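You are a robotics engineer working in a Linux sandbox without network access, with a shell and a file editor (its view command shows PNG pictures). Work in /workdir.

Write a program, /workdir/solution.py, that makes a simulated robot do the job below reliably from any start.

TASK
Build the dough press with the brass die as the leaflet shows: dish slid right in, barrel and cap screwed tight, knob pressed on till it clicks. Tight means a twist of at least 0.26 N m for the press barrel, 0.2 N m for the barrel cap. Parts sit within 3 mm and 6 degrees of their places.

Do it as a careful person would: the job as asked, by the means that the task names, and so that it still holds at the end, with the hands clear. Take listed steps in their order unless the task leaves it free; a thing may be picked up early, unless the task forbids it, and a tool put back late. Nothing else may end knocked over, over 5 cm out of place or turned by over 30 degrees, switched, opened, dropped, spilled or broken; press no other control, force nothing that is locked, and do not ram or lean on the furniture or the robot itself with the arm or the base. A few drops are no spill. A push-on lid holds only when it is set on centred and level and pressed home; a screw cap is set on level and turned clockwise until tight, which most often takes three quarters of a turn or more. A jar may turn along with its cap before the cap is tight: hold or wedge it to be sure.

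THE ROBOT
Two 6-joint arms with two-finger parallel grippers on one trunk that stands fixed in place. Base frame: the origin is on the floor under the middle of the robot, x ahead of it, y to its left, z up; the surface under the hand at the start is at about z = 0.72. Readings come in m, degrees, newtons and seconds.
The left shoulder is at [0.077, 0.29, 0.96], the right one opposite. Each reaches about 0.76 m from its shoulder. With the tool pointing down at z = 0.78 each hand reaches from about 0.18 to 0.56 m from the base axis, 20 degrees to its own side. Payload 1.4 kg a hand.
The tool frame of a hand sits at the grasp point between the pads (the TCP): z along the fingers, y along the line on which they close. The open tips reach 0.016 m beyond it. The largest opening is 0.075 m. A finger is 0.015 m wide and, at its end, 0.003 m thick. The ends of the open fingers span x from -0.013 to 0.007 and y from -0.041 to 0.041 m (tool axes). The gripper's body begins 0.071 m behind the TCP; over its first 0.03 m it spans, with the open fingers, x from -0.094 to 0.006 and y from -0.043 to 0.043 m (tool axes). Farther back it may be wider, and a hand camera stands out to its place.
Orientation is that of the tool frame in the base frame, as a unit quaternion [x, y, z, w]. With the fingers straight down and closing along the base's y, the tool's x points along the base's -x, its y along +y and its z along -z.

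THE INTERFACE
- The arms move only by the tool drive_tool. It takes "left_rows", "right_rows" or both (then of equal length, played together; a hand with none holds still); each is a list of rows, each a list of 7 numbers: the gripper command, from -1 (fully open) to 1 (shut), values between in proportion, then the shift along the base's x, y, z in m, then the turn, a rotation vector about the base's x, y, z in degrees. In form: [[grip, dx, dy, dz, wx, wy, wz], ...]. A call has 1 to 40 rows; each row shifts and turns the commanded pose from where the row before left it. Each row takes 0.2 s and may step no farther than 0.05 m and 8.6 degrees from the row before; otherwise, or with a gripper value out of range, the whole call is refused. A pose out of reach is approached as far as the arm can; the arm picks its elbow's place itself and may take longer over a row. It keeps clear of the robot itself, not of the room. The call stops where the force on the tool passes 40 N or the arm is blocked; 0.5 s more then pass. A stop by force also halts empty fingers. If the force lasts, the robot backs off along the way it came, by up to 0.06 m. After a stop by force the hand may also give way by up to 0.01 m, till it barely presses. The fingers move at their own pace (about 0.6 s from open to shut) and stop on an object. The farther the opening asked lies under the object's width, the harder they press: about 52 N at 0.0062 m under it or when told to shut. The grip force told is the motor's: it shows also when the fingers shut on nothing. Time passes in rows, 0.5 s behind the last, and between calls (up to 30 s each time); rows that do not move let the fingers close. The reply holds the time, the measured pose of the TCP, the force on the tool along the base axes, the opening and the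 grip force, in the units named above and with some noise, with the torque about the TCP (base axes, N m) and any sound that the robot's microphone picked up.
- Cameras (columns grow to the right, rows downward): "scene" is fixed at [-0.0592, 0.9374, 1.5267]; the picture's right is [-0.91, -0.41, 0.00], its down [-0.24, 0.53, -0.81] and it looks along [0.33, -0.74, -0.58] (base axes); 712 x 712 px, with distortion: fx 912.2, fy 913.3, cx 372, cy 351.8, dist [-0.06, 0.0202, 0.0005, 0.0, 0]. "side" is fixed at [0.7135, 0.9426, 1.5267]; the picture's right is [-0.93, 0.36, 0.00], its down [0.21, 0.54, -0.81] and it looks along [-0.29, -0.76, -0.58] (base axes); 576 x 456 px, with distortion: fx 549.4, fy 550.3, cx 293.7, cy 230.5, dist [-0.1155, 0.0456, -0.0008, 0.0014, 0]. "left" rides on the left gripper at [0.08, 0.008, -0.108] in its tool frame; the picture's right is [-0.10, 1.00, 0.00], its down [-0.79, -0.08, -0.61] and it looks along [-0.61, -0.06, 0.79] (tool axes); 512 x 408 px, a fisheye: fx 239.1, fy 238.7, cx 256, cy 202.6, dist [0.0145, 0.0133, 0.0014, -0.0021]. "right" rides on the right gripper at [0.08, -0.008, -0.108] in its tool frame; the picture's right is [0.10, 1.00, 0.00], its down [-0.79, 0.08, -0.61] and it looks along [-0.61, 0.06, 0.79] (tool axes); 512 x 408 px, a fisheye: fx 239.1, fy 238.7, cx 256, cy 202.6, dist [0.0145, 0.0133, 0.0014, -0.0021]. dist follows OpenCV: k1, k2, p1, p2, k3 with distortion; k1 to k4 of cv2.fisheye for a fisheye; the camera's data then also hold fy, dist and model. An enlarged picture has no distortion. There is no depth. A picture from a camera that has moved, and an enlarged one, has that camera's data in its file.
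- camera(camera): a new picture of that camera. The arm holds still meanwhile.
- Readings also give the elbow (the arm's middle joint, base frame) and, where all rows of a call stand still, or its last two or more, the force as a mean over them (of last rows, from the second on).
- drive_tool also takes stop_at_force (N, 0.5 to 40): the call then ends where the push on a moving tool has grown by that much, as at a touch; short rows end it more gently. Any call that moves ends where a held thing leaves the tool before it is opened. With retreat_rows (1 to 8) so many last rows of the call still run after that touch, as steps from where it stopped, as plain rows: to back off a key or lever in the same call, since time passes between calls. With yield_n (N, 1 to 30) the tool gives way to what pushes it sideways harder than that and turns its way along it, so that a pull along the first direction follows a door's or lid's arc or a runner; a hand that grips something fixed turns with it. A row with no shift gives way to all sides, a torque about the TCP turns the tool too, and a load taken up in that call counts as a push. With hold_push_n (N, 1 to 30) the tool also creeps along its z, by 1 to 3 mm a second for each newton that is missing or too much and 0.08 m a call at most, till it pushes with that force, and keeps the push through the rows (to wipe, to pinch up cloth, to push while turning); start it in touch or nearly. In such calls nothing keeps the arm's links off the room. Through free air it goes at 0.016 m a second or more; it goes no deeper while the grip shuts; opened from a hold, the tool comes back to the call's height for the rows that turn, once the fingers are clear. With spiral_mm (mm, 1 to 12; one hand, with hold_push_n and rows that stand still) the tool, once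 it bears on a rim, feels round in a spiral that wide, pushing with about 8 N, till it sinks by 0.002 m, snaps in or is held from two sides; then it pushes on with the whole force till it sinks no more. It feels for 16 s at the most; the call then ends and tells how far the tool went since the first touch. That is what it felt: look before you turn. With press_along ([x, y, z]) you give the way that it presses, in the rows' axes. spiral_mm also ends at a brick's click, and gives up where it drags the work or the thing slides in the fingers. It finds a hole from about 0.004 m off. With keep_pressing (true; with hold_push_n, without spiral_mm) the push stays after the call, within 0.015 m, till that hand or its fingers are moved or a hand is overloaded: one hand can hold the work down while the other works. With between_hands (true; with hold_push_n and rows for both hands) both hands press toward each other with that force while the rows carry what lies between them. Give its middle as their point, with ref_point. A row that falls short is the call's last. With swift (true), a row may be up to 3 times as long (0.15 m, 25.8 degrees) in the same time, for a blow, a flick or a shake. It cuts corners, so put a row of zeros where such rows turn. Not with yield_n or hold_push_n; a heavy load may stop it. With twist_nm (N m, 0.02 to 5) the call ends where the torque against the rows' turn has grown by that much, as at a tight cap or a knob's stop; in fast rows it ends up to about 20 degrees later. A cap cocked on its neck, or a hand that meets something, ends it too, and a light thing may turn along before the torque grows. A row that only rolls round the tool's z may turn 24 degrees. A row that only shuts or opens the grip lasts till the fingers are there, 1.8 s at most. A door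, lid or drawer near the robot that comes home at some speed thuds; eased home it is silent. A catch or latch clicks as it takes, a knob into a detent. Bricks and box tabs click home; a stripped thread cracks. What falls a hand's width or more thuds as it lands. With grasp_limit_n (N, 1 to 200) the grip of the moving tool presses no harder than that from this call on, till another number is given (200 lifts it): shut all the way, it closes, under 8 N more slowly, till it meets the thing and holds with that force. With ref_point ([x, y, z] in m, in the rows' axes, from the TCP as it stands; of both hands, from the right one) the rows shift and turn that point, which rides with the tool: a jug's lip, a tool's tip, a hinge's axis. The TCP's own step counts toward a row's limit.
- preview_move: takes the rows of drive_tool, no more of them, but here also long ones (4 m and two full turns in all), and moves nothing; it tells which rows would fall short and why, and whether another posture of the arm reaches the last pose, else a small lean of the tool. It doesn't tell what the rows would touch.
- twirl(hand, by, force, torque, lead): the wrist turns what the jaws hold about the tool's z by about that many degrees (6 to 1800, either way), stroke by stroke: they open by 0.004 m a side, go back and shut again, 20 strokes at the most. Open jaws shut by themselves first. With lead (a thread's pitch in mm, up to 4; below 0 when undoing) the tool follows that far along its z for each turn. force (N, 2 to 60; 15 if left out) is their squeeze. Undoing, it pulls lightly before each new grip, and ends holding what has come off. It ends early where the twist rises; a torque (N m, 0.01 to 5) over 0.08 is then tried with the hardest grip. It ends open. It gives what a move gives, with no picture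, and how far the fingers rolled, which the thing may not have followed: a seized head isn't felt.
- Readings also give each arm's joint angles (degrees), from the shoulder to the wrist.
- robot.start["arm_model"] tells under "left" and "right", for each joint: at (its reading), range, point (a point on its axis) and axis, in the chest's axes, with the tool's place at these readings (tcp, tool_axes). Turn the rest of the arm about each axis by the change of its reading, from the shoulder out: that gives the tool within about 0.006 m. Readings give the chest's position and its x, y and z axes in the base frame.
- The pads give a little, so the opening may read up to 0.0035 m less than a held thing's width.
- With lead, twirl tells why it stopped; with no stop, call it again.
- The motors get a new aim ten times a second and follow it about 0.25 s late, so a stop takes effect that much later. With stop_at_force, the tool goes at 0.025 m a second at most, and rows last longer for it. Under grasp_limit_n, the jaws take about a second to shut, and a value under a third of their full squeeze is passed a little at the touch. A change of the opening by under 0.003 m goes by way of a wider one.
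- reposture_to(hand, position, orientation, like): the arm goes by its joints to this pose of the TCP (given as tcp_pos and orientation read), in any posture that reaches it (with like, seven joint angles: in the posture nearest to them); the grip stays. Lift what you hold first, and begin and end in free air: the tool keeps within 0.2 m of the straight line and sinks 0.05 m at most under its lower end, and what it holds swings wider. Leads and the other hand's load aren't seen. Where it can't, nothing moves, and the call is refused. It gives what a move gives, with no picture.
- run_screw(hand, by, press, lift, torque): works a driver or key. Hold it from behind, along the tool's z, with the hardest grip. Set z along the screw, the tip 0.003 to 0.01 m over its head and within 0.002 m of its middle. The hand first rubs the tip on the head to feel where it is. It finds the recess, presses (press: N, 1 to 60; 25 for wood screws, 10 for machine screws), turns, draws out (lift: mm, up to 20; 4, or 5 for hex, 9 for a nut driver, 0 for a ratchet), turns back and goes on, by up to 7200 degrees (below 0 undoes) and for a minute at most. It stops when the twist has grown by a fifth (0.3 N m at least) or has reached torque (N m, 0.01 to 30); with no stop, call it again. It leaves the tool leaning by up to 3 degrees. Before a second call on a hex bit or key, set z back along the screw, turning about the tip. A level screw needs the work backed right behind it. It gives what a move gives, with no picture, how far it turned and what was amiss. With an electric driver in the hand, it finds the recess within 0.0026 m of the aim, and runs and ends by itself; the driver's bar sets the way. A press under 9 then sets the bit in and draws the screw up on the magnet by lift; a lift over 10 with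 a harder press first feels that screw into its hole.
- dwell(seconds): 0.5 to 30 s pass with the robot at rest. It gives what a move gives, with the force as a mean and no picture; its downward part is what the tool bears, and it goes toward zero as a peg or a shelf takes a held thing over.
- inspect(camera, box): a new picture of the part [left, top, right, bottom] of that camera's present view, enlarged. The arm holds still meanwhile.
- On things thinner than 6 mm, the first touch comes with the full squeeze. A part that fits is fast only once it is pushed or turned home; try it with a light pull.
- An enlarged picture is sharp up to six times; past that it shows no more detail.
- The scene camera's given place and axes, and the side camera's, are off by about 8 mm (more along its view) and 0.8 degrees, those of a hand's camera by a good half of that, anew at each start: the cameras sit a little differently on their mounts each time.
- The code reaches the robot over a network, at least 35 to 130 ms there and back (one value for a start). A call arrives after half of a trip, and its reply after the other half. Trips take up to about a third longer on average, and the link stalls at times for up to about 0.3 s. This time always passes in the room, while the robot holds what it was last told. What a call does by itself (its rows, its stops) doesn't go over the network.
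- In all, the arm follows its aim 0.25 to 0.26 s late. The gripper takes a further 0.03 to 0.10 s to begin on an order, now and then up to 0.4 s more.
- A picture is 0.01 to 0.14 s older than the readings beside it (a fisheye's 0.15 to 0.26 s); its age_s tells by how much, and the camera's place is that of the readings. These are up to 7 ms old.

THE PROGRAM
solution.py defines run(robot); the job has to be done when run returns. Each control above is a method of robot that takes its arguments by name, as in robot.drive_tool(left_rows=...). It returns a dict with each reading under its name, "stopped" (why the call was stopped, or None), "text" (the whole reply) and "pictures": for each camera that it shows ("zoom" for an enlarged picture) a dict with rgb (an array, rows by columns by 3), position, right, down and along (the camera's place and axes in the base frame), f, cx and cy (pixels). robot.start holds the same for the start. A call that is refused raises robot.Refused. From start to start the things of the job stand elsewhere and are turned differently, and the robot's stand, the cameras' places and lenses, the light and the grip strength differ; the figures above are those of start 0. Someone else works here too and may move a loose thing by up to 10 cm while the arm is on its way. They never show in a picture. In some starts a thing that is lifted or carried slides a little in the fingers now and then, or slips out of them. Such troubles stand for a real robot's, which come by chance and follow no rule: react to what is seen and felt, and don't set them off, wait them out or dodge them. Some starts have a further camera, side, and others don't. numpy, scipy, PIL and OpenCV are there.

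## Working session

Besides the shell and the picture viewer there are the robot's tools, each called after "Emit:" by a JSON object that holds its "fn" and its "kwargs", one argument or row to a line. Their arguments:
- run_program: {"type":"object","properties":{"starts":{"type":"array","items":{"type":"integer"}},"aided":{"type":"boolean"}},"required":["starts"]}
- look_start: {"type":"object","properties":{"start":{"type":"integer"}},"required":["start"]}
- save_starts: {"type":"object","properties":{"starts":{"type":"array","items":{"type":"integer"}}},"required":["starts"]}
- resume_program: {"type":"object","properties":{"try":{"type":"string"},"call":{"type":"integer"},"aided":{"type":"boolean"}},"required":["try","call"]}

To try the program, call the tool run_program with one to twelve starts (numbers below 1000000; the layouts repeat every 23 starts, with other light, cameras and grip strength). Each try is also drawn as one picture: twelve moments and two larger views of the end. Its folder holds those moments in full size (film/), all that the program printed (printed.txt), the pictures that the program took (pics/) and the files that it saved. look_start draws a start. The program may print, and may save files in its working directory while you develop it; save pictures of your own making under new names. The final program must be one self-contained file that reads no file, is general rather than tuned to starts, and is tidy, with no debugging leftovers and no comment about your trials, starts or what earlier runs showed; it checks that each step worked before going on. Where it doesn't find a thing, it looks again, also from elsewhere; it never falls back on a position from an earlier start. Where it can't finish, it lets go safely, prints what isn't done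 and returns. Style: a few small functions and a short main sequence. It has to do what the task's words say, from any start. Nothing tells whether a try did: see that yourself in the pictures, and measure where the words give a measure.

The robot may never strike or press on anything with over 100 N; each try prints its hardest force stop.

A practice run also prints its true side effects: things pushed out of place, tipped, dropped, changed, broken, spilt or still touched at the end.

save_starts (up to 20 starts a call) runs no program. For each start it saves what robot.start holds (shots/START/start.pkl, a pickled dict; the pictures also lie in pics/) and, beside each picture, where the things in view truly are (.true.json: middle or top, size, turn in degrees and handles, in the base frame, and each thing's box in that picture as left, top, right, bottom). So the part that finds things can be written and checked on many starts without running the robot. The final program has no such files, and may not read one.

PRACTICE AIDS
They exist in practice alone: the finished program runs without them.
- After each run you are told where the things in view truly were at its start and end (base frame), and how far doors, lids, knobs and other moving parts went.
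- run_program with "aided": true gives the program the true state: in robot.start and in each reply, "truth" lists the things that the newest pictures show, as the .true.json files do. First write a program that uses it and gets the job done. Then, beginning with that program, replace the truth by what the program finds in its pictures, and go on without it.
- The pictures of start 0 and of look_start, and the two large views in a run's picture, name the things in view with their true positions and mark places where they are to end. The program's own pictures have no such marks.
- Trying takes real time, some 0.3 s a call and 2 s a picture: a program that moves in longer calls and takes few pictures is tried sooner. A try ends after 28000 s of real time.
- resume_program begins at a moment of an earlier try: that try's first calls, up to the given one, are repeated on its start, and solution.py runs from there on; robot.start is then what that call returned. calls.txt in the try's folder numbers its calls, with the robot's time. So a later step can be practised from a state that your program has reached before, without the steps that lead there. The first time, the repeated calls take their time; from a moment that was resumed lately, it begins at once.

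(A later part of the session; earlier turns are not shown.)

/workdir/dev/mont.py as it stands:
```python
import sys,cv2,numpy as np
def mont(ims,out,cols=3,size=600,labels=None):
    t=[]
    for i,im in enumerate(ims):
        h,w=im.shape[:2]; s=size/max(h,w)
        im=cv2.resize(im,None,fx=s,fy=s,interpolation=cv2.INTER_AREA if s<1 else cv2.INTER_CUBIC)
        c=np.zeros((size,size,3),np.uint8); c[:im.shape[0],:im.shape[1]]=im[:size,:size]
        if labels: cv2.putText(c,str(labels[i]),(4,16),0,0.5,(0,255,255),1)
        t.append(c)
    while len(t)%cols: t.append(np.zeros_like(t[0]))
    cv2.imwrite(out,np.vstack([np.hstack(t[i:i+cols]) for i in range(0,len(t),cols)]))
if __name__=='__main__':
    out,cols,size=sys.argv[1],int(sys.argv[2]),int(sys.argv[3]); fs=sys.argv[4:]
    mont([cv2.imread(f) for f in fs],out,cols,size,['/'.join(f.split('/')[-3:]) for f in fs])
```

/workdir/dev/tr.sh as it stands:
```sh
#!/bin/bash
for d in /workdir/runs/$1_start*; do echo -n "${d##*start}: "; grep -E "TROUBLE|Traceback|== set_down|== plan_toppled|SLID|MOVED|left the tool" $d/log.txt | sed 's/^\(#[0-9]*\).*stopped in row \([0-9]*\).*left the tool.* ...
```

```bash
cd /workdir && ls runs/027_start206/pics | head -80 | tr '\n' ' '; cat dev/one.py; cat src/2_*.py src/3_*.py
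```

```text
000_left.json 000_left.png 000_right.json 000_right.png 000_scene.json 000_scene.png 000_side.json 000_side.png 004_left.json 004_left.png 005_zoom.json 005_zoom.png 007_zoom.json 007_zoom.png 008_zoom.json 008_zoom.png 011_zoom.json 011_zoom.png 012_zoom.json 012_zoom.png 014_zoom.json 014_zoom.png 017_zoom.json 017_zoom.png 019_zoom.json 019_zoom.png 023_zoom.json 023_zoom.png 024_zoom.json 024_zoom.png 027_zoom.json 027_zoom.png 028_zoom.json 028_zoom.png 030_zoom.json 030_zoom.png 033_zoom.json 033_zoom.png 035_zoom.json 035_zoom.png 039_left.json 039_left.png 040_zoom.json 040_zoom.png 041_zoom.json 041_zoom.png 042_zoom.json 042_zoom.png 044_zoom.json 044_zoom.png 045_zoom.json 045_zoom.png 046_zoom.json 046_zoom.png 047_zoom.json 047_zoom.png 048_zoom.json 048_zoom.png 049_zoom.json 049_zoom.png 050_zoom.json 050_zoom.png 053_left.json 053_left.png 054_zoom.json 054_zoom.png 055_zoom.json 055_zoom.png 056_zoom.json 056_zoom.png 059_zoom.json 059_zoom.png 063_zoom.json 063_zoom.png 066_left.json 066_left.png 067_zoom.json 067_zoom.png 068_zoom.json 068_zoom.png # one.py out cols size RUNPREFIX k:i:j ...  draws single fits
exec(open('/workdir/dev/load.py').read())
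ims=[];lab=[];C={}
for a in sys.argv[5:]:
    k,i,j=a.split(':'); R=C.get(k) or load_rec(f'{sys.argv[4]}_start{k}'); C[k]=R; r=R[int(i)]; f=r['fits'][int(j)]
    v=view_of(r); v.clear=np.unpackbits(f['clear'])[:v.clear.size].reshape(v.clear.shape).astype(np.float32); v.screens=f.get('screens',[])
    ims.append(draw(v,THINGS.get(f['name']) or Thing(*f['thing']),f['out'][0])); lab.append(f"{a} {f['name']} {f['out'][1]:.2f}")
mont(ims,sys.argv[1],int(sys.argv[2]),int(sys.argv[3]),lab)
# ---------------------------------------------------------------- the things

@dataclass
class Thing:
    solids: list            # its bulk
    edges: list             # (points, colour): outlines that show more of the colour inside than outside
    patches: list = ()      # (points, colour): what it shows from afar
    yaws: range = range(1)  # the turns in which it looks different
    width: float = 0        # between the pads
    tip: float = 0          # height of the fingertips when it is gripped
    squeeze: float = 50
    rim: float = 0          # height over the table at which it meets the press,
    rest: float = 0         # at which it lies loose on it,
    seat: float = 0         # and at which it ends
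    play: float = 2.5       # how far over its rest it may be let go
    lying: float = 0        # its tilt when it has toppled

    @property
    def colour(self):
        return self.patches[0][1] if self.patches else 'wood'

    @cached_property
    def skin(self):
        return np.vstack([surface(part) for part in self.solids])

    @property
    def top(self):
        return max(part[2] + part[5] for part in self.solids) / MM


def patch(colour, *profile):
    return lathe(*profile, count=16), colour


PLATE, PAN = (46, 66), (24.3, 50)
THINGS = {
    'stand': Thing(
        [solid(14, 0, 12, PLATE, y=-5), solid(3, 12, 20, (0, 52), 41.5, -16), solid(3, 12, 20, (0, 52), -41.5, -16),
         solid(3, 12, 73, (18.5, 8), y=56), solid(3, 62, 73, (18.5, 25), y=25), solid(33.8, 62, 74.5), solid(25, 75, 84)],
        [(lathe((11.5, 0), (14, 2.5), (14, 9.5), (13.3, 11.3), (11.5, 12), size=PLATE, y=-5), 'red'),
         (lathe((3, 10), (3, 72.3), size=(18.5, 8.1), y=56.3), 'red'),
         (lathe((33.1, 62.1), (34.1, 63.1), (34.1, 73.4)), 'red'),
         (lathe((25.15, 75.8), (25.15, 83.9), (24.2, 85)), '-red'), (lathe((24.2, 85)), 'any')],
        [patch('red', (50, 12)), patch('red', (30, 75)), patch('-red', (22, 84)), patch('-red', (112, 12))],
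        range(0, 360, 15)),
    'dish': Thing(
        [solid(12.8, 3.5, 16, PAN), solid(9, 0.5, 16, PAN)],
        [(lathe((10.5, 0), (11.6, 0.6), (13.1, 3.5), (12.9, 15.8), (12, 16.6), size=PAN), '-red'),
         (lathe((12.8, 16), size=PAN), 'light')],
        [patch('grey', (12, 17), (32, 17)), patch('wood', (72, 14)), patch('wood', (80, 14))],
        range(0, 180, 15), width=2.5, tip=10.5, rim=20, rest=12, seat=12, play=4),
    'die': Thing(
        [solid(20, 0, 11)],
        [(lathe((20.05, 1), (20.05, 11), (19.07, 12)), 'brass'), (lathe((19.07, 12)), 'any'), (lathe((11, 12)), 'any')],
        [patch('brass', (15, 12)), patch('-brass', (27, 8)), patch('wood', (33, 4))],
        width=40, tip=5, squeeze=25, rim=85, rest=82, seat=82, play=1.1),
    'gasket': Thing(
        [solid(25, 0, 4)], [(lathe((25, 0), (25, 4)), 'blue'), (lathe((21.65, 4)), 'any')],
        [patch('blue', (23, 3)), patch('-blue', (13, 3)), patch('-blue', (32, 3))],
        width=50, tip=-0.5, squeeze=20, rim=94, rest=85, seat=85, play=5.5),
    'barrel': Thing(
        [solid(29, 0, 15), solid(23.6, 0, 107.5)],
        [(lathe((29, 15)), 'light'), (lathe((23.65, 19)), '-light'), (lathe((29, 0.3), (29, 15)), 'any'),
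         (lathe((23.65, 19), (23.65, 107), (23, 108)), 'any'), (lathe((21.7, 108)), '-light'), (lathe((23, 108)), 'any')],
        [patch('grey', (26, 17)), patch('grey', (10, 108), (21, 108)), patch('wood', (35, 0)), patch('wood', (44, 0))],
        width=47.3, tip=45, rim=94, rest=82, seat=76, lying=93),
    'plunger': Thing(
        [solid(19.8, 0, 13), solid(6, 0, 125), solid(4, 0, 135)],
        [(lathe((19.3, 0), (19.95, 0.5), (19.95, 12.2), (18.65, 14.2)), 'grey'), (lathe((18.65, 14.2)), 'any'),
         (lathe((6, 14), (6, 125)), 'any'), (lathe((4, 125), (4, 134), (3, 135)), 'any')],
        [patch('grey', (15, 12)), patch('-dark', (15, 12)), patch('wood', (28, 6)), patch('wood', (36, 6))],
        width=12, tip=98, rim=184, rest=94, seat=94, play=5, lying=97),
    'cap': Thing(
        [solid(27.5, 0, 15), solid(22, 0, 16.4)],
        [(lathe((27.68, 0), (27.6, 15.15), (27.3, 15.35), (22, 16.7)), 'red'), (lathe((27.6, 15.15)), 'any'),
         (lathe((6.72, 16.9)), 'any')],
        [patch('red', (13, 17), (23, 15)), patch('wood', (36, 8))],
        width=55, tip=3, rim=229, rest=180, seat=173.5),
    'knob': Thing(
        [solid(19.5, 0, 19), solid(14, 0, 22.5)],
        [(lathe((19.5, 19.1)), 'any'), (lathe((17, 0.8), (19.9, 4), (20.9, 11.5), (19.5, 19.1), (12.1, 24)), 'dark')],
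        [patch('dark', (8, 22), (16, 16)), patch('wood', (30, 12)), patch('wood', (38, 10))],
        width=42, tip=2.5, rim=229, rest=219, seat=219, play=4),
    'noodle die': Thing(
        [solid(20, 0, 11)], [(lathe((20, 1), (20, 11), (19, 12)), 'dark'), (lathe((19, 12)), 'grey')],
        [patch('dark', (7, 12), (16, 12)), patch('wood', (28, 8)), patch('wood', (36, 6))]),
    'rest': Thing([solid(1, 0, 12, (16, 30))], []),
}
PARTS = ('dish', 'die', 'gasket', 'barrel', 'plunger', 'cap', 'knob')
SCREWED = ('barrel', 'cap')
RAILED = -18.3 * MM     # where the dish's middle ends, along the stand
ROBOT = [solid(1, 0, 890, (300, 455), x=-155), solid(55, 890, 1200, x=60, y=300), solid(55, 890, 1200, x=60, y=-300)]
PAD = np.array([6.3, 0, 16]) * MM   # the pads' lowest corner in the tool frame,
PINCH = np.array([0, 0, 13]) * MM   # and where they bear on a part


def fingertips(opening):
    tip = np.array([[-4.65, 0, 16], [6.3, 0, 16], [6.3, 2.35, 17.2], [6.3, 3.05, 16.5],
                    [-22.9, 0, -6], [6.35, 0, -6], [6.35, 7, -6]]) * MM
    return Thing([], [((tip + [0, opening / 2, 0]) * [1, side, 1], 'dark') for side in (-1, 1)])


def hand_balls(opening):
    """The gripper and its camera as balls (x, y, z, radius) in the tool frame."""
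    balls = [(x, side * (opening / MM / 2 + radius), z, radius)
             for z, back, radius in ((14.5, -5, 1.5), (10, -9, 2), (4, -14, 2.7), (-6, -23, 3.5), (-18, -33, 6),
                                     (-32, -43, 8), (-47, -56, 10), (-64, -94, 12))
             for x in np.linspace(back + radius, 6.3 - radius, 4) for side in (-1, 1)]
    balls += [(x, y, -88, 18) for x in (-76, -44, -12) for y in (-28, 0, 28)]
    balls += [(-43, 0, z, 38) for z in (-125, -165, -205)]
    balls += [(87, 0, -117, 26), (52, 0, -130, 12), (20, 0, -140, 12)]
    return np.array(balls) * MM


def hand_hulls(opening):
    """The corners of each finger and of the gripper's body, which hide things from the camera."""
    finger = np.array([(x, y, z) for z, back, thick in ((17.5, -5, 3), (-6, -23, 7), (-64, -94, 30))
                       for x in (back, 6.5) for y in (0, thick)]) * MM + [0, opening / 2, 0]
    return finger, finger * [1, -1, 1], np.array(list(product((-94, 8), (-62, 62), (-66, -100)))) * MM


def appearances(name, stray):
    """The poses over the origin in which a thing may rest, each with the patches that it then shows."""
    thing, other = THINGS[name], '-' + THINGS[name].colour
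    lenient = stray and thing.colour != 'grey'
    yield frame(), [thing.patches[0], patch(other, (75, 10))] if lenient else thing.patches
    if name == 'gasket':    # from afar its thin ring may be only a little bluer than what it lies on
        yield frame(), [patch('bluer', (23, 3))] * 2 + [patch('-bluer', (13, 3)), patch('-bluer', (33, 3))]
    if stray and thing.lying:
        line = np.linspace(0.005, thing.top * MM - 0.015, 12)[:, None] * UP
        side = (0.012 - 1.2 * distance(line + [0, 0.1, 0], frame(), thing.solids) + 0.12)[:, None] * [0, 1, 0]
        pose = frame(rotation=turn([0, np.radians(thing.lying), 0])) @ frame(-line.mean(0))
        pose[2, 3] -= apply(pose, thing.skin)[:, 2].min()
        patches = [(line, thing.colour), (line[:1] + 0.4 * np.array([side[0], -side[0]]), thing.colour),
                   (line + side, other), (line - side, other)]
        for yaw in range(0, 360, 10):
            yield frame(rotation=spin(yaw)) @ pose, patches


def seat(name):
    """Where a part ends, in the stand's frame."""
    return np.array([0, RAILED * (name == 'dish'), THINGS[name].seat * MM])


# ---------------------------------------------------------------- seeing

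BLUR = 0.18 * MM    # how exactly the shapes are known
SCATTER = np.random.default_rng(0).normal(size=(360, 6))


def doubt(level, upward, degrees, yaw=None):
    """How far a guessed pose may be off, from millimetres and degrees: each column is one likely step."""
    return np.diag([level * MM, level * MM, upward * MM, *np.radians([degrees, degrees, yaw or degrees])])


def wood_colour(rgb):
    pixels = rgb.reshape(-1, 3).astype(np.float32)
    warm, yellow = -np.diff(np.log(pixels + 4)).T
    return np.median(pixels[(warm > 0.05) & (warm < 0.45) & (yellow > 0.28) & (yellow < 0.9) & (pixels[:, 0] > 70)], 0)


def sample(image, pixels):
    return cv2.remap(image, pixels.astype(np.float32), None, cv2.INTER_LINEAR,
                     borderMode=cv2.BORDER_CONSTANT, borderValue=(np.nan,) * 3)


def project(lens, rays):
    """Pixels of points given in the camera's frame."""
    if lens.get('model') == 'fisheye':
        radius = np.hypot(rays[..., 0], rays[..., 1]) + 1e-9
        angle = np.arctan2(radius, rays[..., 2])
        gain = angle * np.polyval([*lens['dist'][::-1], 1], angle ** 2) / radius
    else:
        gain = 1 / np.maximum(rays[..., 2], 1e-3)
    return rays[..., :2] * gain[..., None] * [lens['f'], lens.get('fy', lens['f'])] + [lens['cx'], lens['cy']]


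def camera_pose(picture):
    axes = np.c_[picture['right'], picture['down'], picture['along']]
    return frame(picture['position'], Rotation.from_matrix(axes).as_matrix())


class View:
    """A picture, its camera's pose, and maps of the parts' colours judged against the table's wood."""

    def __init__(self, picture, pose, wood):
        self.lens, self.pose = picture, pose
        self.rgb = picture['rgb'].astype(np.float32)
        self.clear = np.ones(self.rgb.shape[:2], np.float32)
        self.screens = []   # (pose, solids) that may stand in front of what is fitted
        self.edges = {}
        smooth = np.log(cv2.GaussianBlur(self.rgb, (0, 0), 0.7) + 4)
        red, green, blue = np.moveaxis(smooth - np.log(wood + 4), -1, 0)
        warm, yellow, light = red - green, green - blue, smooth.max(2) - np.log(wood[0])
        self.maps = {
            'red': ramp(warm, 0.2, 0.45) * ramp(yellow, 0.35, 0.1),
            'grey': ramp(yellow, -0.12, -0.35) * ramp(warm, 0.1, -0.08),
            'blue': ramp(warm + yellow, -1.0, -1.4),
            'bluer': ramp(cv2.morphologyEx(-warm - yellow, cv2.MORPH_TOPHAT, np.ones((7, 7))), 0.12, 0.35),
            'brass': ramp(yellow - warm, 0.12, 0.4),
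            'dark': ramp(light, -0.55, -1.0),
            'wood': ramp(abs(warm), 0.25, 0.12) * ramp(abs(yellow), 0.3, 0.15) * ramp(light, -1.2, -0.7),
            'light': blue,
            'any': np.zeros_like(light),
        }

    def colour(self, name):
        return 1 - self.maps[name[1:]] if name[0] == '-' else self.maps[name]

    def project(self, points):
        return project(self.lens, (points - self.pose[:3, 3]) @ self.pose[:3, :3])

    def scale(self, point):
        """Pixels to the metre at the point."""
        return self.lens['f'] / max((point - self.pose[:3, 3]) @ self.pose[:3, 2], 0.05)

    def cover(self, points):
        """Leaves out what lies behind the hull of these points."""
        hull = cv2.convexHull(self.project(points).clip(-3000, 3000).astype(np.int32))
        cv2.fillConvexPoly(self.clear, hull, 0)

    def cover_thing(self, thing, pose):
        for part in thing.solids:
            self.cover(apply(pose, surface(part)))

    def shows(self, groups, colour):
        """How much of the colour each group of points shows; hidden points pass a little for background."""
        hidden = 0.25 if colour == 'wood' or colour[0] == '-' else 0
        image = np.pad(np.where(self.clear > 0, self.colour(colour), hidden), 1, constant_values=hidden)
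        pixels = (self.project(groups) + 1.5).astype(int).clip(0, np.array(image.shape[::-1]) - 1)
        return image[pixels[..., 1], pixels[..., 0]].mean(-1)

    def sees(self, points, screens):
        """Which of the points are in the picture and not hidden."""
        seen = sample(self.clear, self.project(points)[None])[0] > 0.5
        steps = np.linspace(0.1, 0.8, 24)[:, None, None] ** 2
        for screen in screens:
            seen[seen] = distance(points[seen] * (1 - steps) + self.pose[:3, 3] * steps, *screen).min(0) > -0.4 * MM
        return seen

    def has_colour(self, thing, pose):
        points = apply(pose, thing.skin * [0.93, 0.93, 1])
        points = points[self.sees(points, self.screens)]
        return len(points) > 0 and self.shows(points, thing.colour) > 0.25

    def outline(self, points, pose, solids, spacing=4):
        """What is visible of the points' outline: spots on it, their pixels, and the outward normals."""
        pixels = self.project(apply(pose, points))
        hull = cv2.convexHull(pixels.astype(np.float32), returnPoints=False)[:, 0]
        hull = np.r_[hull, hull[0]]
        sides = np.diff(pixels[hull], axis=0)
        lengths = norm(sides, axis=1)
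        run = np.r_[0, np.cumsum(lengths)]
        marks = np.arange(0, run[-1], max(spacing, run[-1] / 300))
        side = np.searchsorted(run, marks, side='right') - 1
        share = ((marks - run[side]) / lengths[side])[:, None]
        spots = points[hull[side]] * (1 - share) + points[hull[side + 1]] * share
        pixels, normals = self.project(apply(pose, spots)), sides[side, ::-1] * [1, -1] / lengths[side, None]
        seen = self.sees(apply(pose, spots), [(pose, solids), *self.screens] if solids else ())
        return spots[seen], pixels[seen], normals[seen]

    def find_edges(self, colour, pixels, normals, reach):
        """The best edge of the colour within reach along each normal, and how distinct it is."""
        steps = np.arange(-reach - 4, reach + 4.1, 0.5)
        line = pixels[:, None] + steps[:, None] * normals[:, None]
        slope = np.nan_to_num(norm(gaussian_filter1d(sample(self.rgb, line), 1.5, axis=1, order=1), axis=2))
        score = slope / (slope + 8) * (1 - 0.5 * (steps / reach) ** 2) * (abs(steps) <= reach)
        fall = -gaussian_filter1d(sample(self.colour(colour), line), 3, axis=1, order=1, truncate=2.6)
        score *= np.nan_to_num(7.5 * fall).clip(0.5, 1)
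        rows, best = np.arange(len(score)), score.argmax(1).clip(4, len(steps) - 5)
        strength = score[rows, best]
        best += slope[rows[:, None], best[:, None] + np.arange(-3, 4)].argmax(1) - 3
        before, peak, after = (slope[rows, best + k] for k in (-1, 0, 1))
        fine = np.clip((before - after) / np.minimum(before - 2 * peak + after, -1e-9), -2, 2) / 4
        return pixels + (steps[best] + fine)[:, None] * normals, strength

    def outlines(self, thing, pose, spacing=4):
        outlines = [(colour, *self.outline(points, pose, thing.solids, spacing)) for points, colour in thing.edges]
        return [outline for outline in outlines if len(outline[1])]

    def edge_maps(self, cell):
        """For eight directions, how much each cell of the picture stands out as an edge."""
        if cell not in self.edges:
            down, right = np.gradient(cv2.GaussianBlur(self.rgb, (0, 0), 0.9), axis=(0, 1))
            maps = []
            for angle in np.arange(8, dtype=np.float32) * np.pi / 8:
                cos, sin = np.cos(angle), np.sin(angle)
                slope = (norm(right * cos + down * sin, axis=2) - 1.5 * norm(down * cos - right * sin, axis=2)).clip(0)
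                edge = cv2.dilate(slope / (slope + 4), np.ones((cell | 1,) * 2))[::cell, ::cell]
                maps.append(np.pad(cv2.GaussianBlur(edge, (0, 0), 0.6) - cv2.GaussianBlur(edge, (0, 0), 3), 40))
            self.edges[cell] = np.array(maps)
        return self.edges[cell]

    def hunches(self, thing, guess, doubt, count):
        """Trial poses round the guess, each shifted across the picture to where it meets most edges."""
        outlines = self.outlines(thing, guess, 8)
        if not outlines:
            return
        spots, normals = (np.vstack([outline[k] for outline in outlines]) for k in (1, 3))
        directions = np.round(np.arctan2(normals[:, 1], normals[:, 0]) * 8 / np.pi).astype(int) % 8
        scale = self.scale(apply(guess, spots.mean(0)))
        cell = int(np.clip(norm(doubt[:3], axis=1).max() * scale / 6, 2, 5))
        windows = sliding_window_view(self.edge_maps(cell), (41, 41), axis=(1, 2))
        shifts = np.array(list(product(range(-20, 21), repeat=2))) @ self.pose[:3, 1::-1].T * cell / scale
        strains = shifts @ inv(doubt)[:, :3].T
        for trial in SCATTER[:count]:
            pose = nudged(guess, doubt @ trial)
            x, y = (self.project(apply(pose, spots)) / cell + 20.5).astype(int).T
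            scores = windows[directions, y.clip(0, windows.shape[1] - 1), x.clip(0, windows.shape[2] - 1)].mean(0).ravel()
            scores -= 0.001 * ((trial + strains) ** 2).sum(1)
            yield scores.max(), shifted(pose, shifts[scores.argmax()]), guess

    def refine(self, thing, pose, guess, doubt):
        """Draws the outlines on to the nearest edges; returns a score, the pose and the share of them on an edge."""
        prior, blur = inv(doubt @ doubt.T), max(BLUR * self.scale(guess[:3, 3]), 1)
        for band in np.array([7, 5, 3, 3]) * blur:
            found = [(spots, normals, *self.find_edges(colour, pixels, normals, band))
                     for colour, spots, pixels, normals in self.outlines(thing, pose)]
            if not found:
                return -1, guess, 0
            spots, normals, marks, strength = map(np.concatenate, zip(*found))
            trust, scale = np.where(strength > 0.06, np.minimum(strength / 0.25, 1), 0), max(band / 8, 0.4)

            def misses(trial):
                return ((self.project(apply(trial, spots)) - marks) * normals).sum(1)

            for slack in (3, 1, 1, 1):
                miss = misses(pose)
                slopes = np.array([misses(nudged(pose, 1e-5 * axis)) - miss for axis in np.eye(6)]) / 1e-5
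                weighted = slopes * trust / (1 + (miss / scale / slack) ** 2) / (4 * scale) ** 2
                pose = nudged(pose, -np.linalg.solve(weighted @ slopes.T + prior,
                                                     weighted @ miss + prior @ offset(pose, guess)))
        share = np.sum((abs(misses(pose)) < blur) * ramp(trust, 0, 0.45)) / max(len(spots), 60)
        share *= not thing.patches or self.has_colour(thing, pose)
        return share - 0.004 * offset(pose, guess) @ prior @ offset(pose, guess), pose, share

    def fit(self, thing, doubt, *guesses):
        """The pose near one of the guesses that suits the picture best, and the share of its outlines that is seen."""
        count = max(len(SCATTER) // len(guesses), 50)
        hunches = [hunch for guess in guesses for hunch in self.hunches(thing, guess, doubt, count)]
        best = sorted(hunches, key=lambda hunch: -hunch[0])[:6]
        starts = [(guesses[0], guesses[0])] + [(pose, guess) for _, pose, guess in best]
        return max((self.refine(thing, *start, doubt) for start in starts), key=lambda fit: fit[0])[1:]
```

View /workdir/runs/027_start206/film.png

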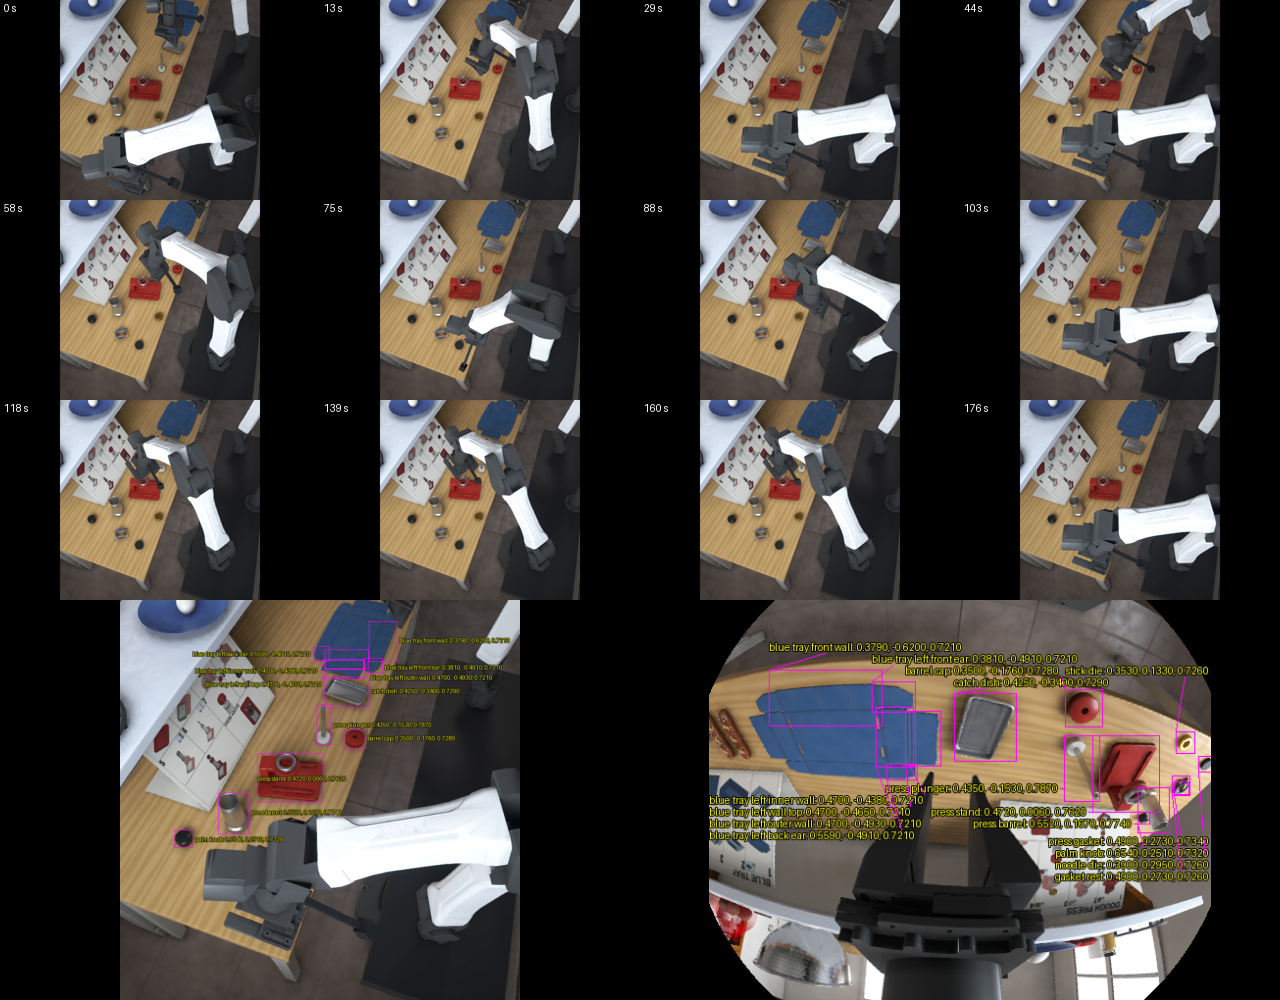

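```bash
cd /workdir && cat dev/load.py | head -60; python3 dev/one.py /tmp/o.png 3 400 027 206:17:1 206:28:1 206:29:1 206:31:0 206:39:1 206:40:1; grep -E "survey|NOTE|note" runs/027_start206/log.txt | head -20
```

```text
import pickle,sys,glob,os
sys.path.insert(0,'/workdir/dev')
from mont import mont
for _f in sorted(glob.glob('/workdir/src/[1-9]_*.py')): exec(compile(open(_f).read(),_f,'exec'))
np.set_printoptions(precision=2,suppress=True,linewidth=200)
def fake(k):
    class R: start=pickle.load(open(f'/workdir/shots/{k}/start.pkl','rb'))
    return R
def draw(view,thing,T,im=None):
    im=view.lens['rgb'][...,::-1].copy() if im is None else im
    for c,_,u,n in view.outlines(thing,T,6):
        m,s=view.find_edges(c,u,n,3); ok=(abs(((m-u)*n).sum(1))<1)&(s>.06)
        for p,o in zip(u,ok):
            if np.abs(p).max()<5000: cv2.circle(im,(int(round(p[0]*16)),int(round(p[1]*16))),14,(0,255,0) if o else (255,0,255),-1,cv2.LINE_AA,4)
    return im
def load_rec(run):
    return pickle.load(open((glob.glob(f'/workdir/runs/{run}/rec.pkl')+glob.glob(f'/workdir/runs/{run}*/rec.pkl'))[0],'rb'))
def view_of(r): return View(dict(r['pic'],rgb=cv2.imdecode(r['jpg'],1)),r['pose'],r['wood'])
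def mmdeg(v): return np.r_[v[:3]*1e3, np.degrees(v[3:])]
NAMES={'press stand':'stand','catch dish':'dish','stick die':'die','noodle die':'noodle die','press gasket':'gasket','gasket rest':'rest','press barrel':'barrel','press plunger':'plunger','barrel cap':'cap','palm knob':'knob','leaflet':'leaflet'}
def true_places(items):
    out={}
    for t in items:
        if t['name'] in NAMES:
            T=frame([*t['centre'][:2],t['foot_top_z'][0]],spin(t['yaw']))
            out[NAMES[t['name']]]=T@frame([0,-.0965,0],spin(90)) if t['name']=='leaflet' else T@frame([0,.005,0]) if t['name']=='press stand' else T
    return out
def layout(k):
    import json
    items=[]
    for f in glob.glob(f'/workdir/shots/{k}/pics/*.true.json'): items+=json.load(open(f))['things']
    return true_places(items)
ORDER=['dish','die','gasket','barrel','plunger','cap','knob']
== survey ['stand']
== survey
== survey ['dish', 'noodle die']
== survey ['dish']
== survey ['dish']
== survey ['dish']
== survey ['dish']
== survey ['dish']
== survey ['dish']
== survey ['dish']
== survey ['dish']
```

View /tmp/o.png

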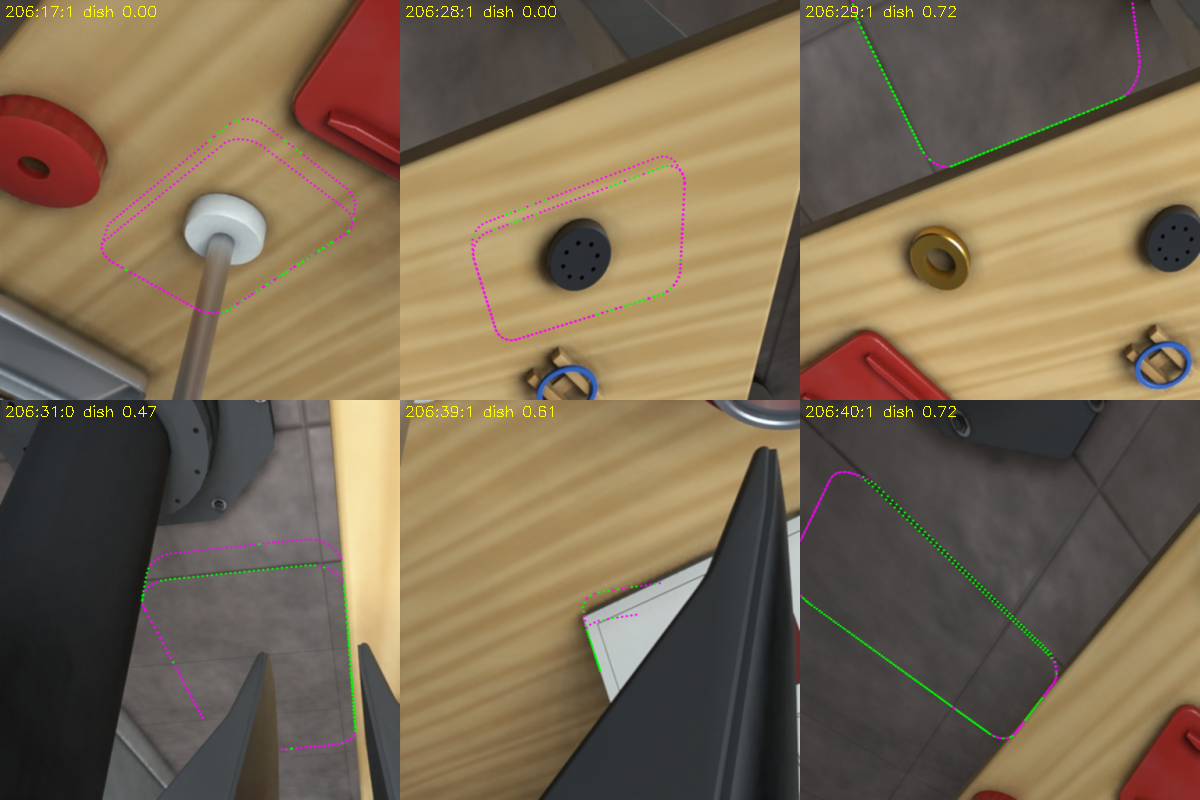

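```bash
cd /workdir && bash dev/tr.sh 027 900; python3 dev/sq.py 027_start209 "plan_round cap" 42 | cut -c1-420
```

```text
200: 
201: T:knob gone;

202: T:barrel does not lie in its place;SLID barrel [-2 0 10 -0 -2 -0.];

203: 
204: T:dish gone;

205: 
206: T:dish gone;T:right hand did not get to its goal;6 TROUBLE no hand can get at the goal;

207: T:knob gone;

208: SLID dish [3 0 -3 -1 -0 -1.];

209: #402 SLIPOUT row 7;T:cap notbetween;T:cap does not go into its place;set_down;T:cap does not go into its place;set_down;T:cap does not go into its place;set_down;T:cap does not go into its place;set_down;T:cap does not go into its place;set_down;SLID cap [1 0 6 0 -2 -0.];T:cap does not go into its place;set_down;T:cap does not go into its place;set_down;

210: SLID dish [5 -0 -1 1 5 0.];#139 SLIPOUT row 10;T:die notbetween;#162 SLIPOUT row 6;T:die notbetween;T:cap gone;

211: SLID plunger [4 -0 3 0 -1 -0.];SLID plunger [2 -0 -3 0 2 -0.];

== plan_round cap; cost cap 2.1; -> ['right', 'lean 30 yaw 23', 18]
== take cap <65 cap .90 m[2 -0.3 -1.5]> <66 cap .78 m[0.3 .8 .3]>
== put_on
#402 r n15 p [352,-116,884] F [0.3,0.1,-0.1] T [-0.02,0.0,-0.01] gap 0.1 37.0 STOP row 7 (right hand): the held thing left the tool; row 7 (right hand): the held thing left the tool;
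TROUBLE the cap is not between the fingers
== clear_hands
== over_seat cap <67 cap .00 m[-0.7 -0.9 1]> <67 cap .00 m[2.4 -4.2 -3]> <67 cap .00 m[0.5 -0.6 -0.4]>; -> inf
== survey ['cap'] <69 cap .60 m[7.5 .3 -0.3]> <69 cap .83 m[-0.2 0 0]>
== plan_round cap; cost cap 2.2; -> ['right', 'lean 30 yaw 13', 32]
== take cap <70 cap .88 m[1.9 1.5 .6]> <71 cap .92 m[0.3 1.4 0]>
== put_on <72 cap .81 m[0 .3 -3.7]> <72 press .85 m[-0.5 -0.4 -0.1]> <73 cap .87 m[0 0 0]> <73 press .87 m[0.6 -0.5 .6]>; L5.9 <74 cap .91 m[-0.1 -0.1 .1]> <74 press .94 m[0.6 -0.1 .7]>; L5.4 <75 cap .91 m[-0.1 -0.1 0]> <75 press .96 m[-0.9 .8 -0.3]>; L5.8 <76 cap .90 m[-0.2 -0.1 .2]> <76 press 1.00 m[-0.7 .7 0]>; L5.7 <77 cap .91 m[0.1 .1 -0.1]> <77 press .94 m[1.5 -1.7 -0.2]>; L5.8 <78 cap .92 m[0.1 0 -0.1]> <78 pr
TROUBLE the cap does not go into its place
== clear_hands
== set_down; cost table 1.5; L5.6
== plan_round cap; cost cap 1.9; -> ['left', 'lean 25 yaw -53', -11]
== take cap <89 cap .85 m[-0.7 -3.4 .2]> <90 cap .83 m[-0.2 -0.4 .9]>
== put_on <91 cap .82 m[0.2 -0.3 -3.2]> <91 press .85 m[0.4 -0.4 -1]> <92 cap .87 m[0.1 0 -0.1]> <92 press .90 m[0.2 .3 .4]>; L40.7 <93 cap .88 m[0 0 0]> <93 press .89 m[0.4 .6 -0.3]>; L5.9 <94 cap .89 m[-0.1 .2 .2]> <94 press .95 m[0.2 -0.2 .5]>; L5.3 <95 cap .88 m[0 0 -0.1]> <95 press .95 m[-0.2 .3 -0.6]>; L5.4 <96 cap .89 m[-0.1 0 0]> <96 press .95 m[0.2 0 .2]>; L5.7 <97 cap .88 m[0 0 0]> <97 press .94 m[-0.9 -0.7
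TROUBLE the cap does not go into its place
== clear_hands
== set_down; cost table 1.5; L-1.1
== plan_round cap; cost cap 1.9; -> ['left', 'lean 25 yaw -43', -10]
== take cap <109 cap .87 m[-0.2 -0.3 -1.1]> <110 cap .81 m[0.1 .2 1.8]>
== put_on <111 cap .85 m[-1.4 1 -0.4]> <111 press .86 m[-0.2 -0.8 -0.1]> <112 cap .85 m[-0.1 .1 .1]> <112 press .91 m[-0.7 -0.2 .4]>; L4.9 <113 cap .89 m[0 .1 .1]> <113 press .94 m[0.3 .3 0]>; L5.3 <114 cap .88 m[0 0 0]> <114 press .96 m[0.3 .7 -0.3]>; L5.4 <115 cap .86 m[0 0 0]> <115 press .94 m[0 .1 -0.3]>; L6.0 <116 cap .88 m[0 0 0]> <116 press .95 m[0.1 -0.2 .3]>; L5.4 <117 cap .88 m[0 0 0]> <117 press .96 m[0.2 
TROUBLE the cap does not go into its place
== clear_hands
== set_down; cost table 1.5; L-0.9
== plan_round cap; cost cap 1.9; -> ['left', 'lean 25 yaw -34', -10]
== take cap <128 cap .87 m[0.4 1.5 .5]> <129 cap .88 m[-0.2 -0.4 .4]>
== put_on <130 cap .84 m[-0.4 .2 -0.9]> <130 press .85 m[0 -0.4 -0.1]> <131 cap .87 m[0 0 0]> <131 press .90 m[-0.4 -0.3 .2]>; L5.5 <132 cap .87 m[0 .1 .2]> <132 press .96 m[0.4 1 .3]>; L5.2 <133 cap .87 m[-0.1 0 -0.1]> <133 press .94 m[0.5 .2 -0.4]>; L5.1 <134 cap .88 m[-0.1 .1 .1]> <134 press .98 m[-0.3 -0.5 .2]>; L5.3 <135 cap .85 m[0 0 0]> <135 press .96 m[0.2 .7 -0.2]>; L5.5 <136 cap .87 m[0.1 0 -0.1]> <136 pres
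TROUBLE the cap does not go into its place
== clear_hands
== set_down; cost table 1.5; L-0.5
== plan_round cap; cost cap 1.9; -> ['left', 'lean 25 yaw -25', -10]
== take cap <147 cap .86 m[0.6 1 .2]> <148 cap .85 m[-0.1 -0.2 .2]>
== put_on <149 cap .80 m[0.1 -0.1 .1]> <149 press .86 m[-0.6 -1.1 0]> <150 cap .86 m[0.1 0 -0.1]> <150 press .89 m[-0.1 -0.2 .3]>; L5.7 <151 cap .87 m[-0.1 .1 .1]> <151 press .94 m[0.8 1.5 -0.3]>; L5.6 <152 cap .87 m[0 0 -0.1]> <152 press .95 m[0.1 -0.3 .2]>; L5.2 <153 cap .89 m[0 0 0]> <153 press .95 m[-0.2 -0.1 0]>; L5.9 <154 cap .88 m[0 0 -0.1]> <154 press .97 m[0 -0.3 0]>; L5.2 <155 cap .88 m[0 .1 .1]> <155 press
TROUBLE the cap does not go into its place
== clear_hands
== set_down; cost table 1.5; L-0.6
== plan_round cap; cost cap 1.9; -> ['left', 'lean 25 yaw -16', -10]
== take cap <166 cap .86 m[-0.1 -0.1 .2]> <167 cap .83 m[0 0 .3]>
== put_on <168 cap .85 m[-0.1 -0.1 0]> <168 press .86 m[0.3 -0.4 -0.2]> <169 cap .86 m[0 .1 0]> <169 press .90 m[-0.4 0 .5]>; L5.2 <170 cap .90 m[-0.1 .2 .1]> <170 press .94 m[0.6 .9 -0.1]>; L5.2 <171 cap .85 m[-0.1 .1 .1]> <171 press .94 m[0.4 .5 -0.4]>; L5.7 <172 cap .87 m[0.1 -0.1 -0.1]> <172 press .97 m[-0.3 -0.3 .1]>; L5.4 <173 cap .87 m[0 -0.1 -0.1]> <173 press .95 m[0.6 .4 -0.4]>; L5.8 <174 cap .90 m[0 .1 .1]>
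SLID cap [1 0 6 0 -2 0]; L5.6 <180 cap .91 m[-0.2 .2 0]> <180 press .96 m[-0.8 -1.4 -0.2]>; L5.7 <181 cap .90 m[0.1 -0.1 -0.1]> <181 press .95 m[-0.5 -0.4 -0.1]>; L5.6 <182 cap .89 m[-0.1 .1 0]> <182 press .96 m[1.3 1.4 0]>; L5.3 <183 cap .86 m[0 0 0]> <183 press .94 m[-1.5 -1.1 .2]>; L5.4 <184 cap .93 m[0 0 0]> <184 press .94 m[0.3 -0.3 -0.3]>
```

```bash
cd /workdir && cat dev/dbg.py
```

```text
# ======== debugging wrapper (development only)
import pickle, sys, time, traceback
np.set_printoptions(precision=2, suppress=True, linewidth=220)
LOG = open('log.txt', 'w'); REC = []; TRUTH = {}; COUNT = [0]; CLOCK = [0]
NAMES={'press stand':'stand','catch dish':'dish','stick die':'die','noodle die':'noodle die','press gasket':'gasket','gasket rest':'rest','press barrel':'barrel','press plunger':'plunger','barrel cap':'cap','palm knob':'knob','leaflet':'leaflet'}
def log(*a): print(*a, file=LOG, flush=True)
def mmdeg(v): return np.r_[v[:3]*1e3, np.degrees(v[3:])]
def true_places():
    out={}
    for n,t in TRUTH.items():
        T=frame([*t['centre'][:2],t['foot_top_z'][0]],spin(t['yaw'])); out[n]=T@frame([0,-.0965,0],spin(90)) if n=='leaflet' else T@frame([0,.005,0]) if n=='stand' else T
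    return out
def note_truth(r):
    for t in r.get('truth') or []:
        if t['name'] in NAMES:
            n=NAMES[t['name']]; o=TRUTH.get(n); held=BENCH[0] is not None and n in [a.load for a in BENCH[0].arms]
            if o and not held and not o.get('held') and (norm(np.subtract(o['centre'],t['centre']))>.0025 or abs(o['tilt']-t['tilt'])>3 or n=='stand' and abs(o['yaw']-t['yaw'])>1): log('   MOVED',n,o['centre'],o['yaw'],'@',o['call'],'->',t['centre'],t['yaw'],'tilt',t['tilt'],'@',COUNT[0])
            TRUTH[n]=dict(t,call=COUNT[0],held=held)
def say_truth(*names):
    for n in names:
        t=TRUTH.get(n)
        if t: log('   TRUE',n,t['centre'],'yaw',t['yaw'],'tilt',t['tilt'],t['foot_top_z'],'@',t['call'],{k:v for k,v in t.items() if k not in('name','centre','yaw','tilt','foot_top_z','call','box','size','held')})
class Spy:
    def __init__(s,robot): s._r=robot; s.start=robot.start; s.Refused=robot.Refused; note_truth(robot.start)
    def __getattr__(s,name):
        def call(**k):
            r=getattr(s._r,name)(**k); COUNT[0]+=1; note_truth(r)
            if 'time' in r:
                CLOCK[0]=r['time']
                h=k.get('hand') or ('left' if 'left_rows' in k else 'right'); rows=k.get(h+'_rows',[])
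                extra=[l for l in r['text'].split('\n') if not l.startswith(('left_','right_','time','chest','truth','left joints','right joints')) and l.strip()]
                log(f"#{COUNT[0]} {r['time']} {h[0]} n{len(rows)}",{a:(np.round(b,3).tolist() if not isinstance(b,str) else b) for a,b in k.items() if 'rows' not in a} or '','p',np.round(np.array(r[h+'_tcp_pos'])*1e3,1).tolist(),'F',r[h+'_contact_force'],'T',r[h+'_wrist_torque'],'gap %.1f'%(r[h+'_finger_gap']*1e3),r[h+'_grasp_force'],'STOP '+str(r['stopped']) if r['stopped'] else '',' '.join(extra)[:400])
            return r
        return call
_init=View.__init__
def _spy_init(s,picture,pose,wood):
    _init(s,picture,pose,wood); s.rec=dict(pic={k:v for k,v in picture.items() if k!='rgb'},jpg=cv2.imencode('.png',picture['rgb'])[1],pose=pose,wood=wood,call=COUNT[0],fits=[],truth={k:dict(v) for k,v in TRUTH.items()},tag=TAG[0]); REC.append(s.rec)
View.__init__=_spy_init
TAG=['']
def tag(t): TAG[0]=t; log('==',t)
_fit=View.fit
def _spy_fit(s,thing,doubt,*g):
    out=_fit(s,thing,doubt,*g); name=next((n for n,t in THINGS.items() if t is thing),'press' if thing.solids else 'tips'); guess=min(g,key=lambda x:norm(offset(x,out[0])*[30,30,30,1,1,1]))
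    s.rec['fits'].append(dict(name=name,thing=(thing.solids,thing.edges) if name not in THINGS else None,guess=guess,guesses=g,doubt=doubt,out=out,screens=list(s.screens),clear=np.packbits(s.clear>0)))
    tp=true_places().get(name); e=''
    if tp is not None and 'stand' in BENCH[0].places and 'stand' in TRUTH: e='err '+str(((out[0]-tp)[:3,3]-(BENCH[0].stand()-true_places()['stand'])[:3,3]).round(4)*1e3)
    log(f'   pic {len(REC)-1} fit {name} share {out[1]:.2f} moved',mmdeg(offset(out[0],guess)).round(1),'at',(out[0][:3,3]*1e3).round(1),e); return out
View.fit=_spy_fit
BENCH=[None]
_binit=Bench.__init__
def _spy_binit(s,r): _binit(s,r); BENCH[0]=s
Bench.__init__=_spy_binit
def _wrap(n):
    f=globals().get(n)
    if f is None: return
    def g(*a,**k):
        what=[x for x in a if isinstance(x,(str,list,tuple)) and len(str(x))<30]; old=TAG[0]; tag(n+' '+' '.join(map(str,what)) if what else n)
        try:
            r=f(*a,**k)
            if n.startswith('plan_'): log('   ->',[x.side if isinstance(x,Arm) else (round(float(x)) if not isinstance(x,np.ndarray) else 'lean %.0f yaw %.0f'%(np.degrees(np.arccos(-x[2,2])),heading(-x[:3,0]))) for x in r] if n!='plan_dish' else (r[0].side,(r[1][:3,3]*1e3).round(),'lean %.0f'%np.degrees(np.arccos(-r[1][2,2])),r[2]))
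            if n=='over_seat': log('   -> %.1f'%r)
            if n in('put_on','slide_dish','screw','press_home'): say_truth(*[x for x in ('stand',BENCH[0].arms[0].load or BENCH[0].arms[1].load or a[2]) if isinstance(x,str)])
            return r
        finally: TAG[0]=old
    globals()[n]=g
for _n in 'survey lies_ready calibrate take put_on slide_dish screw fasten press_home over_seat plan_round plan_dish plan_toppled plan_strokes clear_hands set_down'.split():
    if _n!='lies_ready': _wrap(_n)
_sh=Arm.shift; FEEL=[None]
def _spy_sh(a,s):
    r=_sh(a,s)
    if FEEL[0] is not None and a.load: end,way=FEEL[0]; d=a.held()[:3,3]-end; log('   height %.1f lateral'%(-d@way*1e3),(across(d,way)*1e3).round(1),'s',(a.strain*1e3).round())
    return r
Arm.shift=_spy_sh
_feel=Arm.feel
def _spy_feel(a,end,way=-UP,*r,**k):
    FEEL[0]=end,way
    try: h=_feel(a,end,way,*r,**k)
    finally: FEEL[0]=None
    log('   LOWERED %.1f'%h); return h
Arm.feel=_spy_feel
_lu=line_up
def line_up(bench,arm,d):
    h=arm.hold; _lu(bench,arm,d); m=mmdeg(offset(arm.hold,h))
    if norm(m[:3])>4 or norm(m[3:])>4: log('   SLID',arm.load,m.round())
_cheap=cheapest
def cheapest(plans,name):
    c=round(min([p[0] for p in plans]+[999]),1)
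    if name!='goal' or c>8: log('   cost',name,c)
    return _cheap(plans,name)
_solve=solve_errors
def solve_errors(*a):
    w=_solve(*a); log('   worst %.1f'%w); return w
def _tinit(s,m): Exception.__init__(s,m); log('TROUBLE',m)
Trouble.__init__=_tinit
_fitpart=fit_part
def fit_part(bench,name):
    _fitpart(bench,name); checkpoint(bench,name)
_prep=prepare
def prepare(bench):
    _prep(bench); T=true_places()
    if 'stand' in T: log('found',' '.join(n[:3]+str(mmdeg(offset(p,bench.stand()@inv(T['stand'])@T[n]))[[0,1,5] if n in('dish','leaflet','rest') else [0,1]].round().astype(int)) for n,p in bench.places.items() if n in T and n!='stand'))
    checkpoint(bench,'prep')
_run=run
def checkpoint(bench,name):
    pickle.dump(dict(arms=[{k:v for k,v in vars(a).items() if k not in('robot','state')} for a in bench.arms],bench={k:v for k,v in vars(bench).items() if k!='arms'},count=COUNT[0],truth=TRUTH),open(f'state_{name}.pkl','wb')); log('CHECKPOINT',name,'call',COUNT[0])
def restore(robot,path):
    D=pickle.load(open(path,'rb')); bench=Bench.__new__(Bench); vars(bench).update(D['bench']); bench.arms=[]; COUNT[0]=D['count']; TRUTH.update(D['truth'])
    for d in D['arms']:
        a=Arm.__new__(Arm); vars(a).update(d); a.robot=robot; a.state=robot.start; bench.arms.append(a)
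    BENCH[0]=bench
    return bench
def finish():
    pickle.dump(REC,open('rec.pkl','wb')); log('END calls',COUNT[0],'cpu',round(time.process_time()))
def guarded(f):
    def run(robot):
        try: f(Spy(robot))
        except Exception:
            log(traceback.format_exc()); print(traceback.format_exc()[-300:])
        finish()
    return run
```

```bash
cd /workdir && python3 dev/one.py /tmp/o.png 3 400 027 209:65:0 209:66:0 209:69:1 209:70:0 209:71:0 209:74:0
```

```text
(no output)
```

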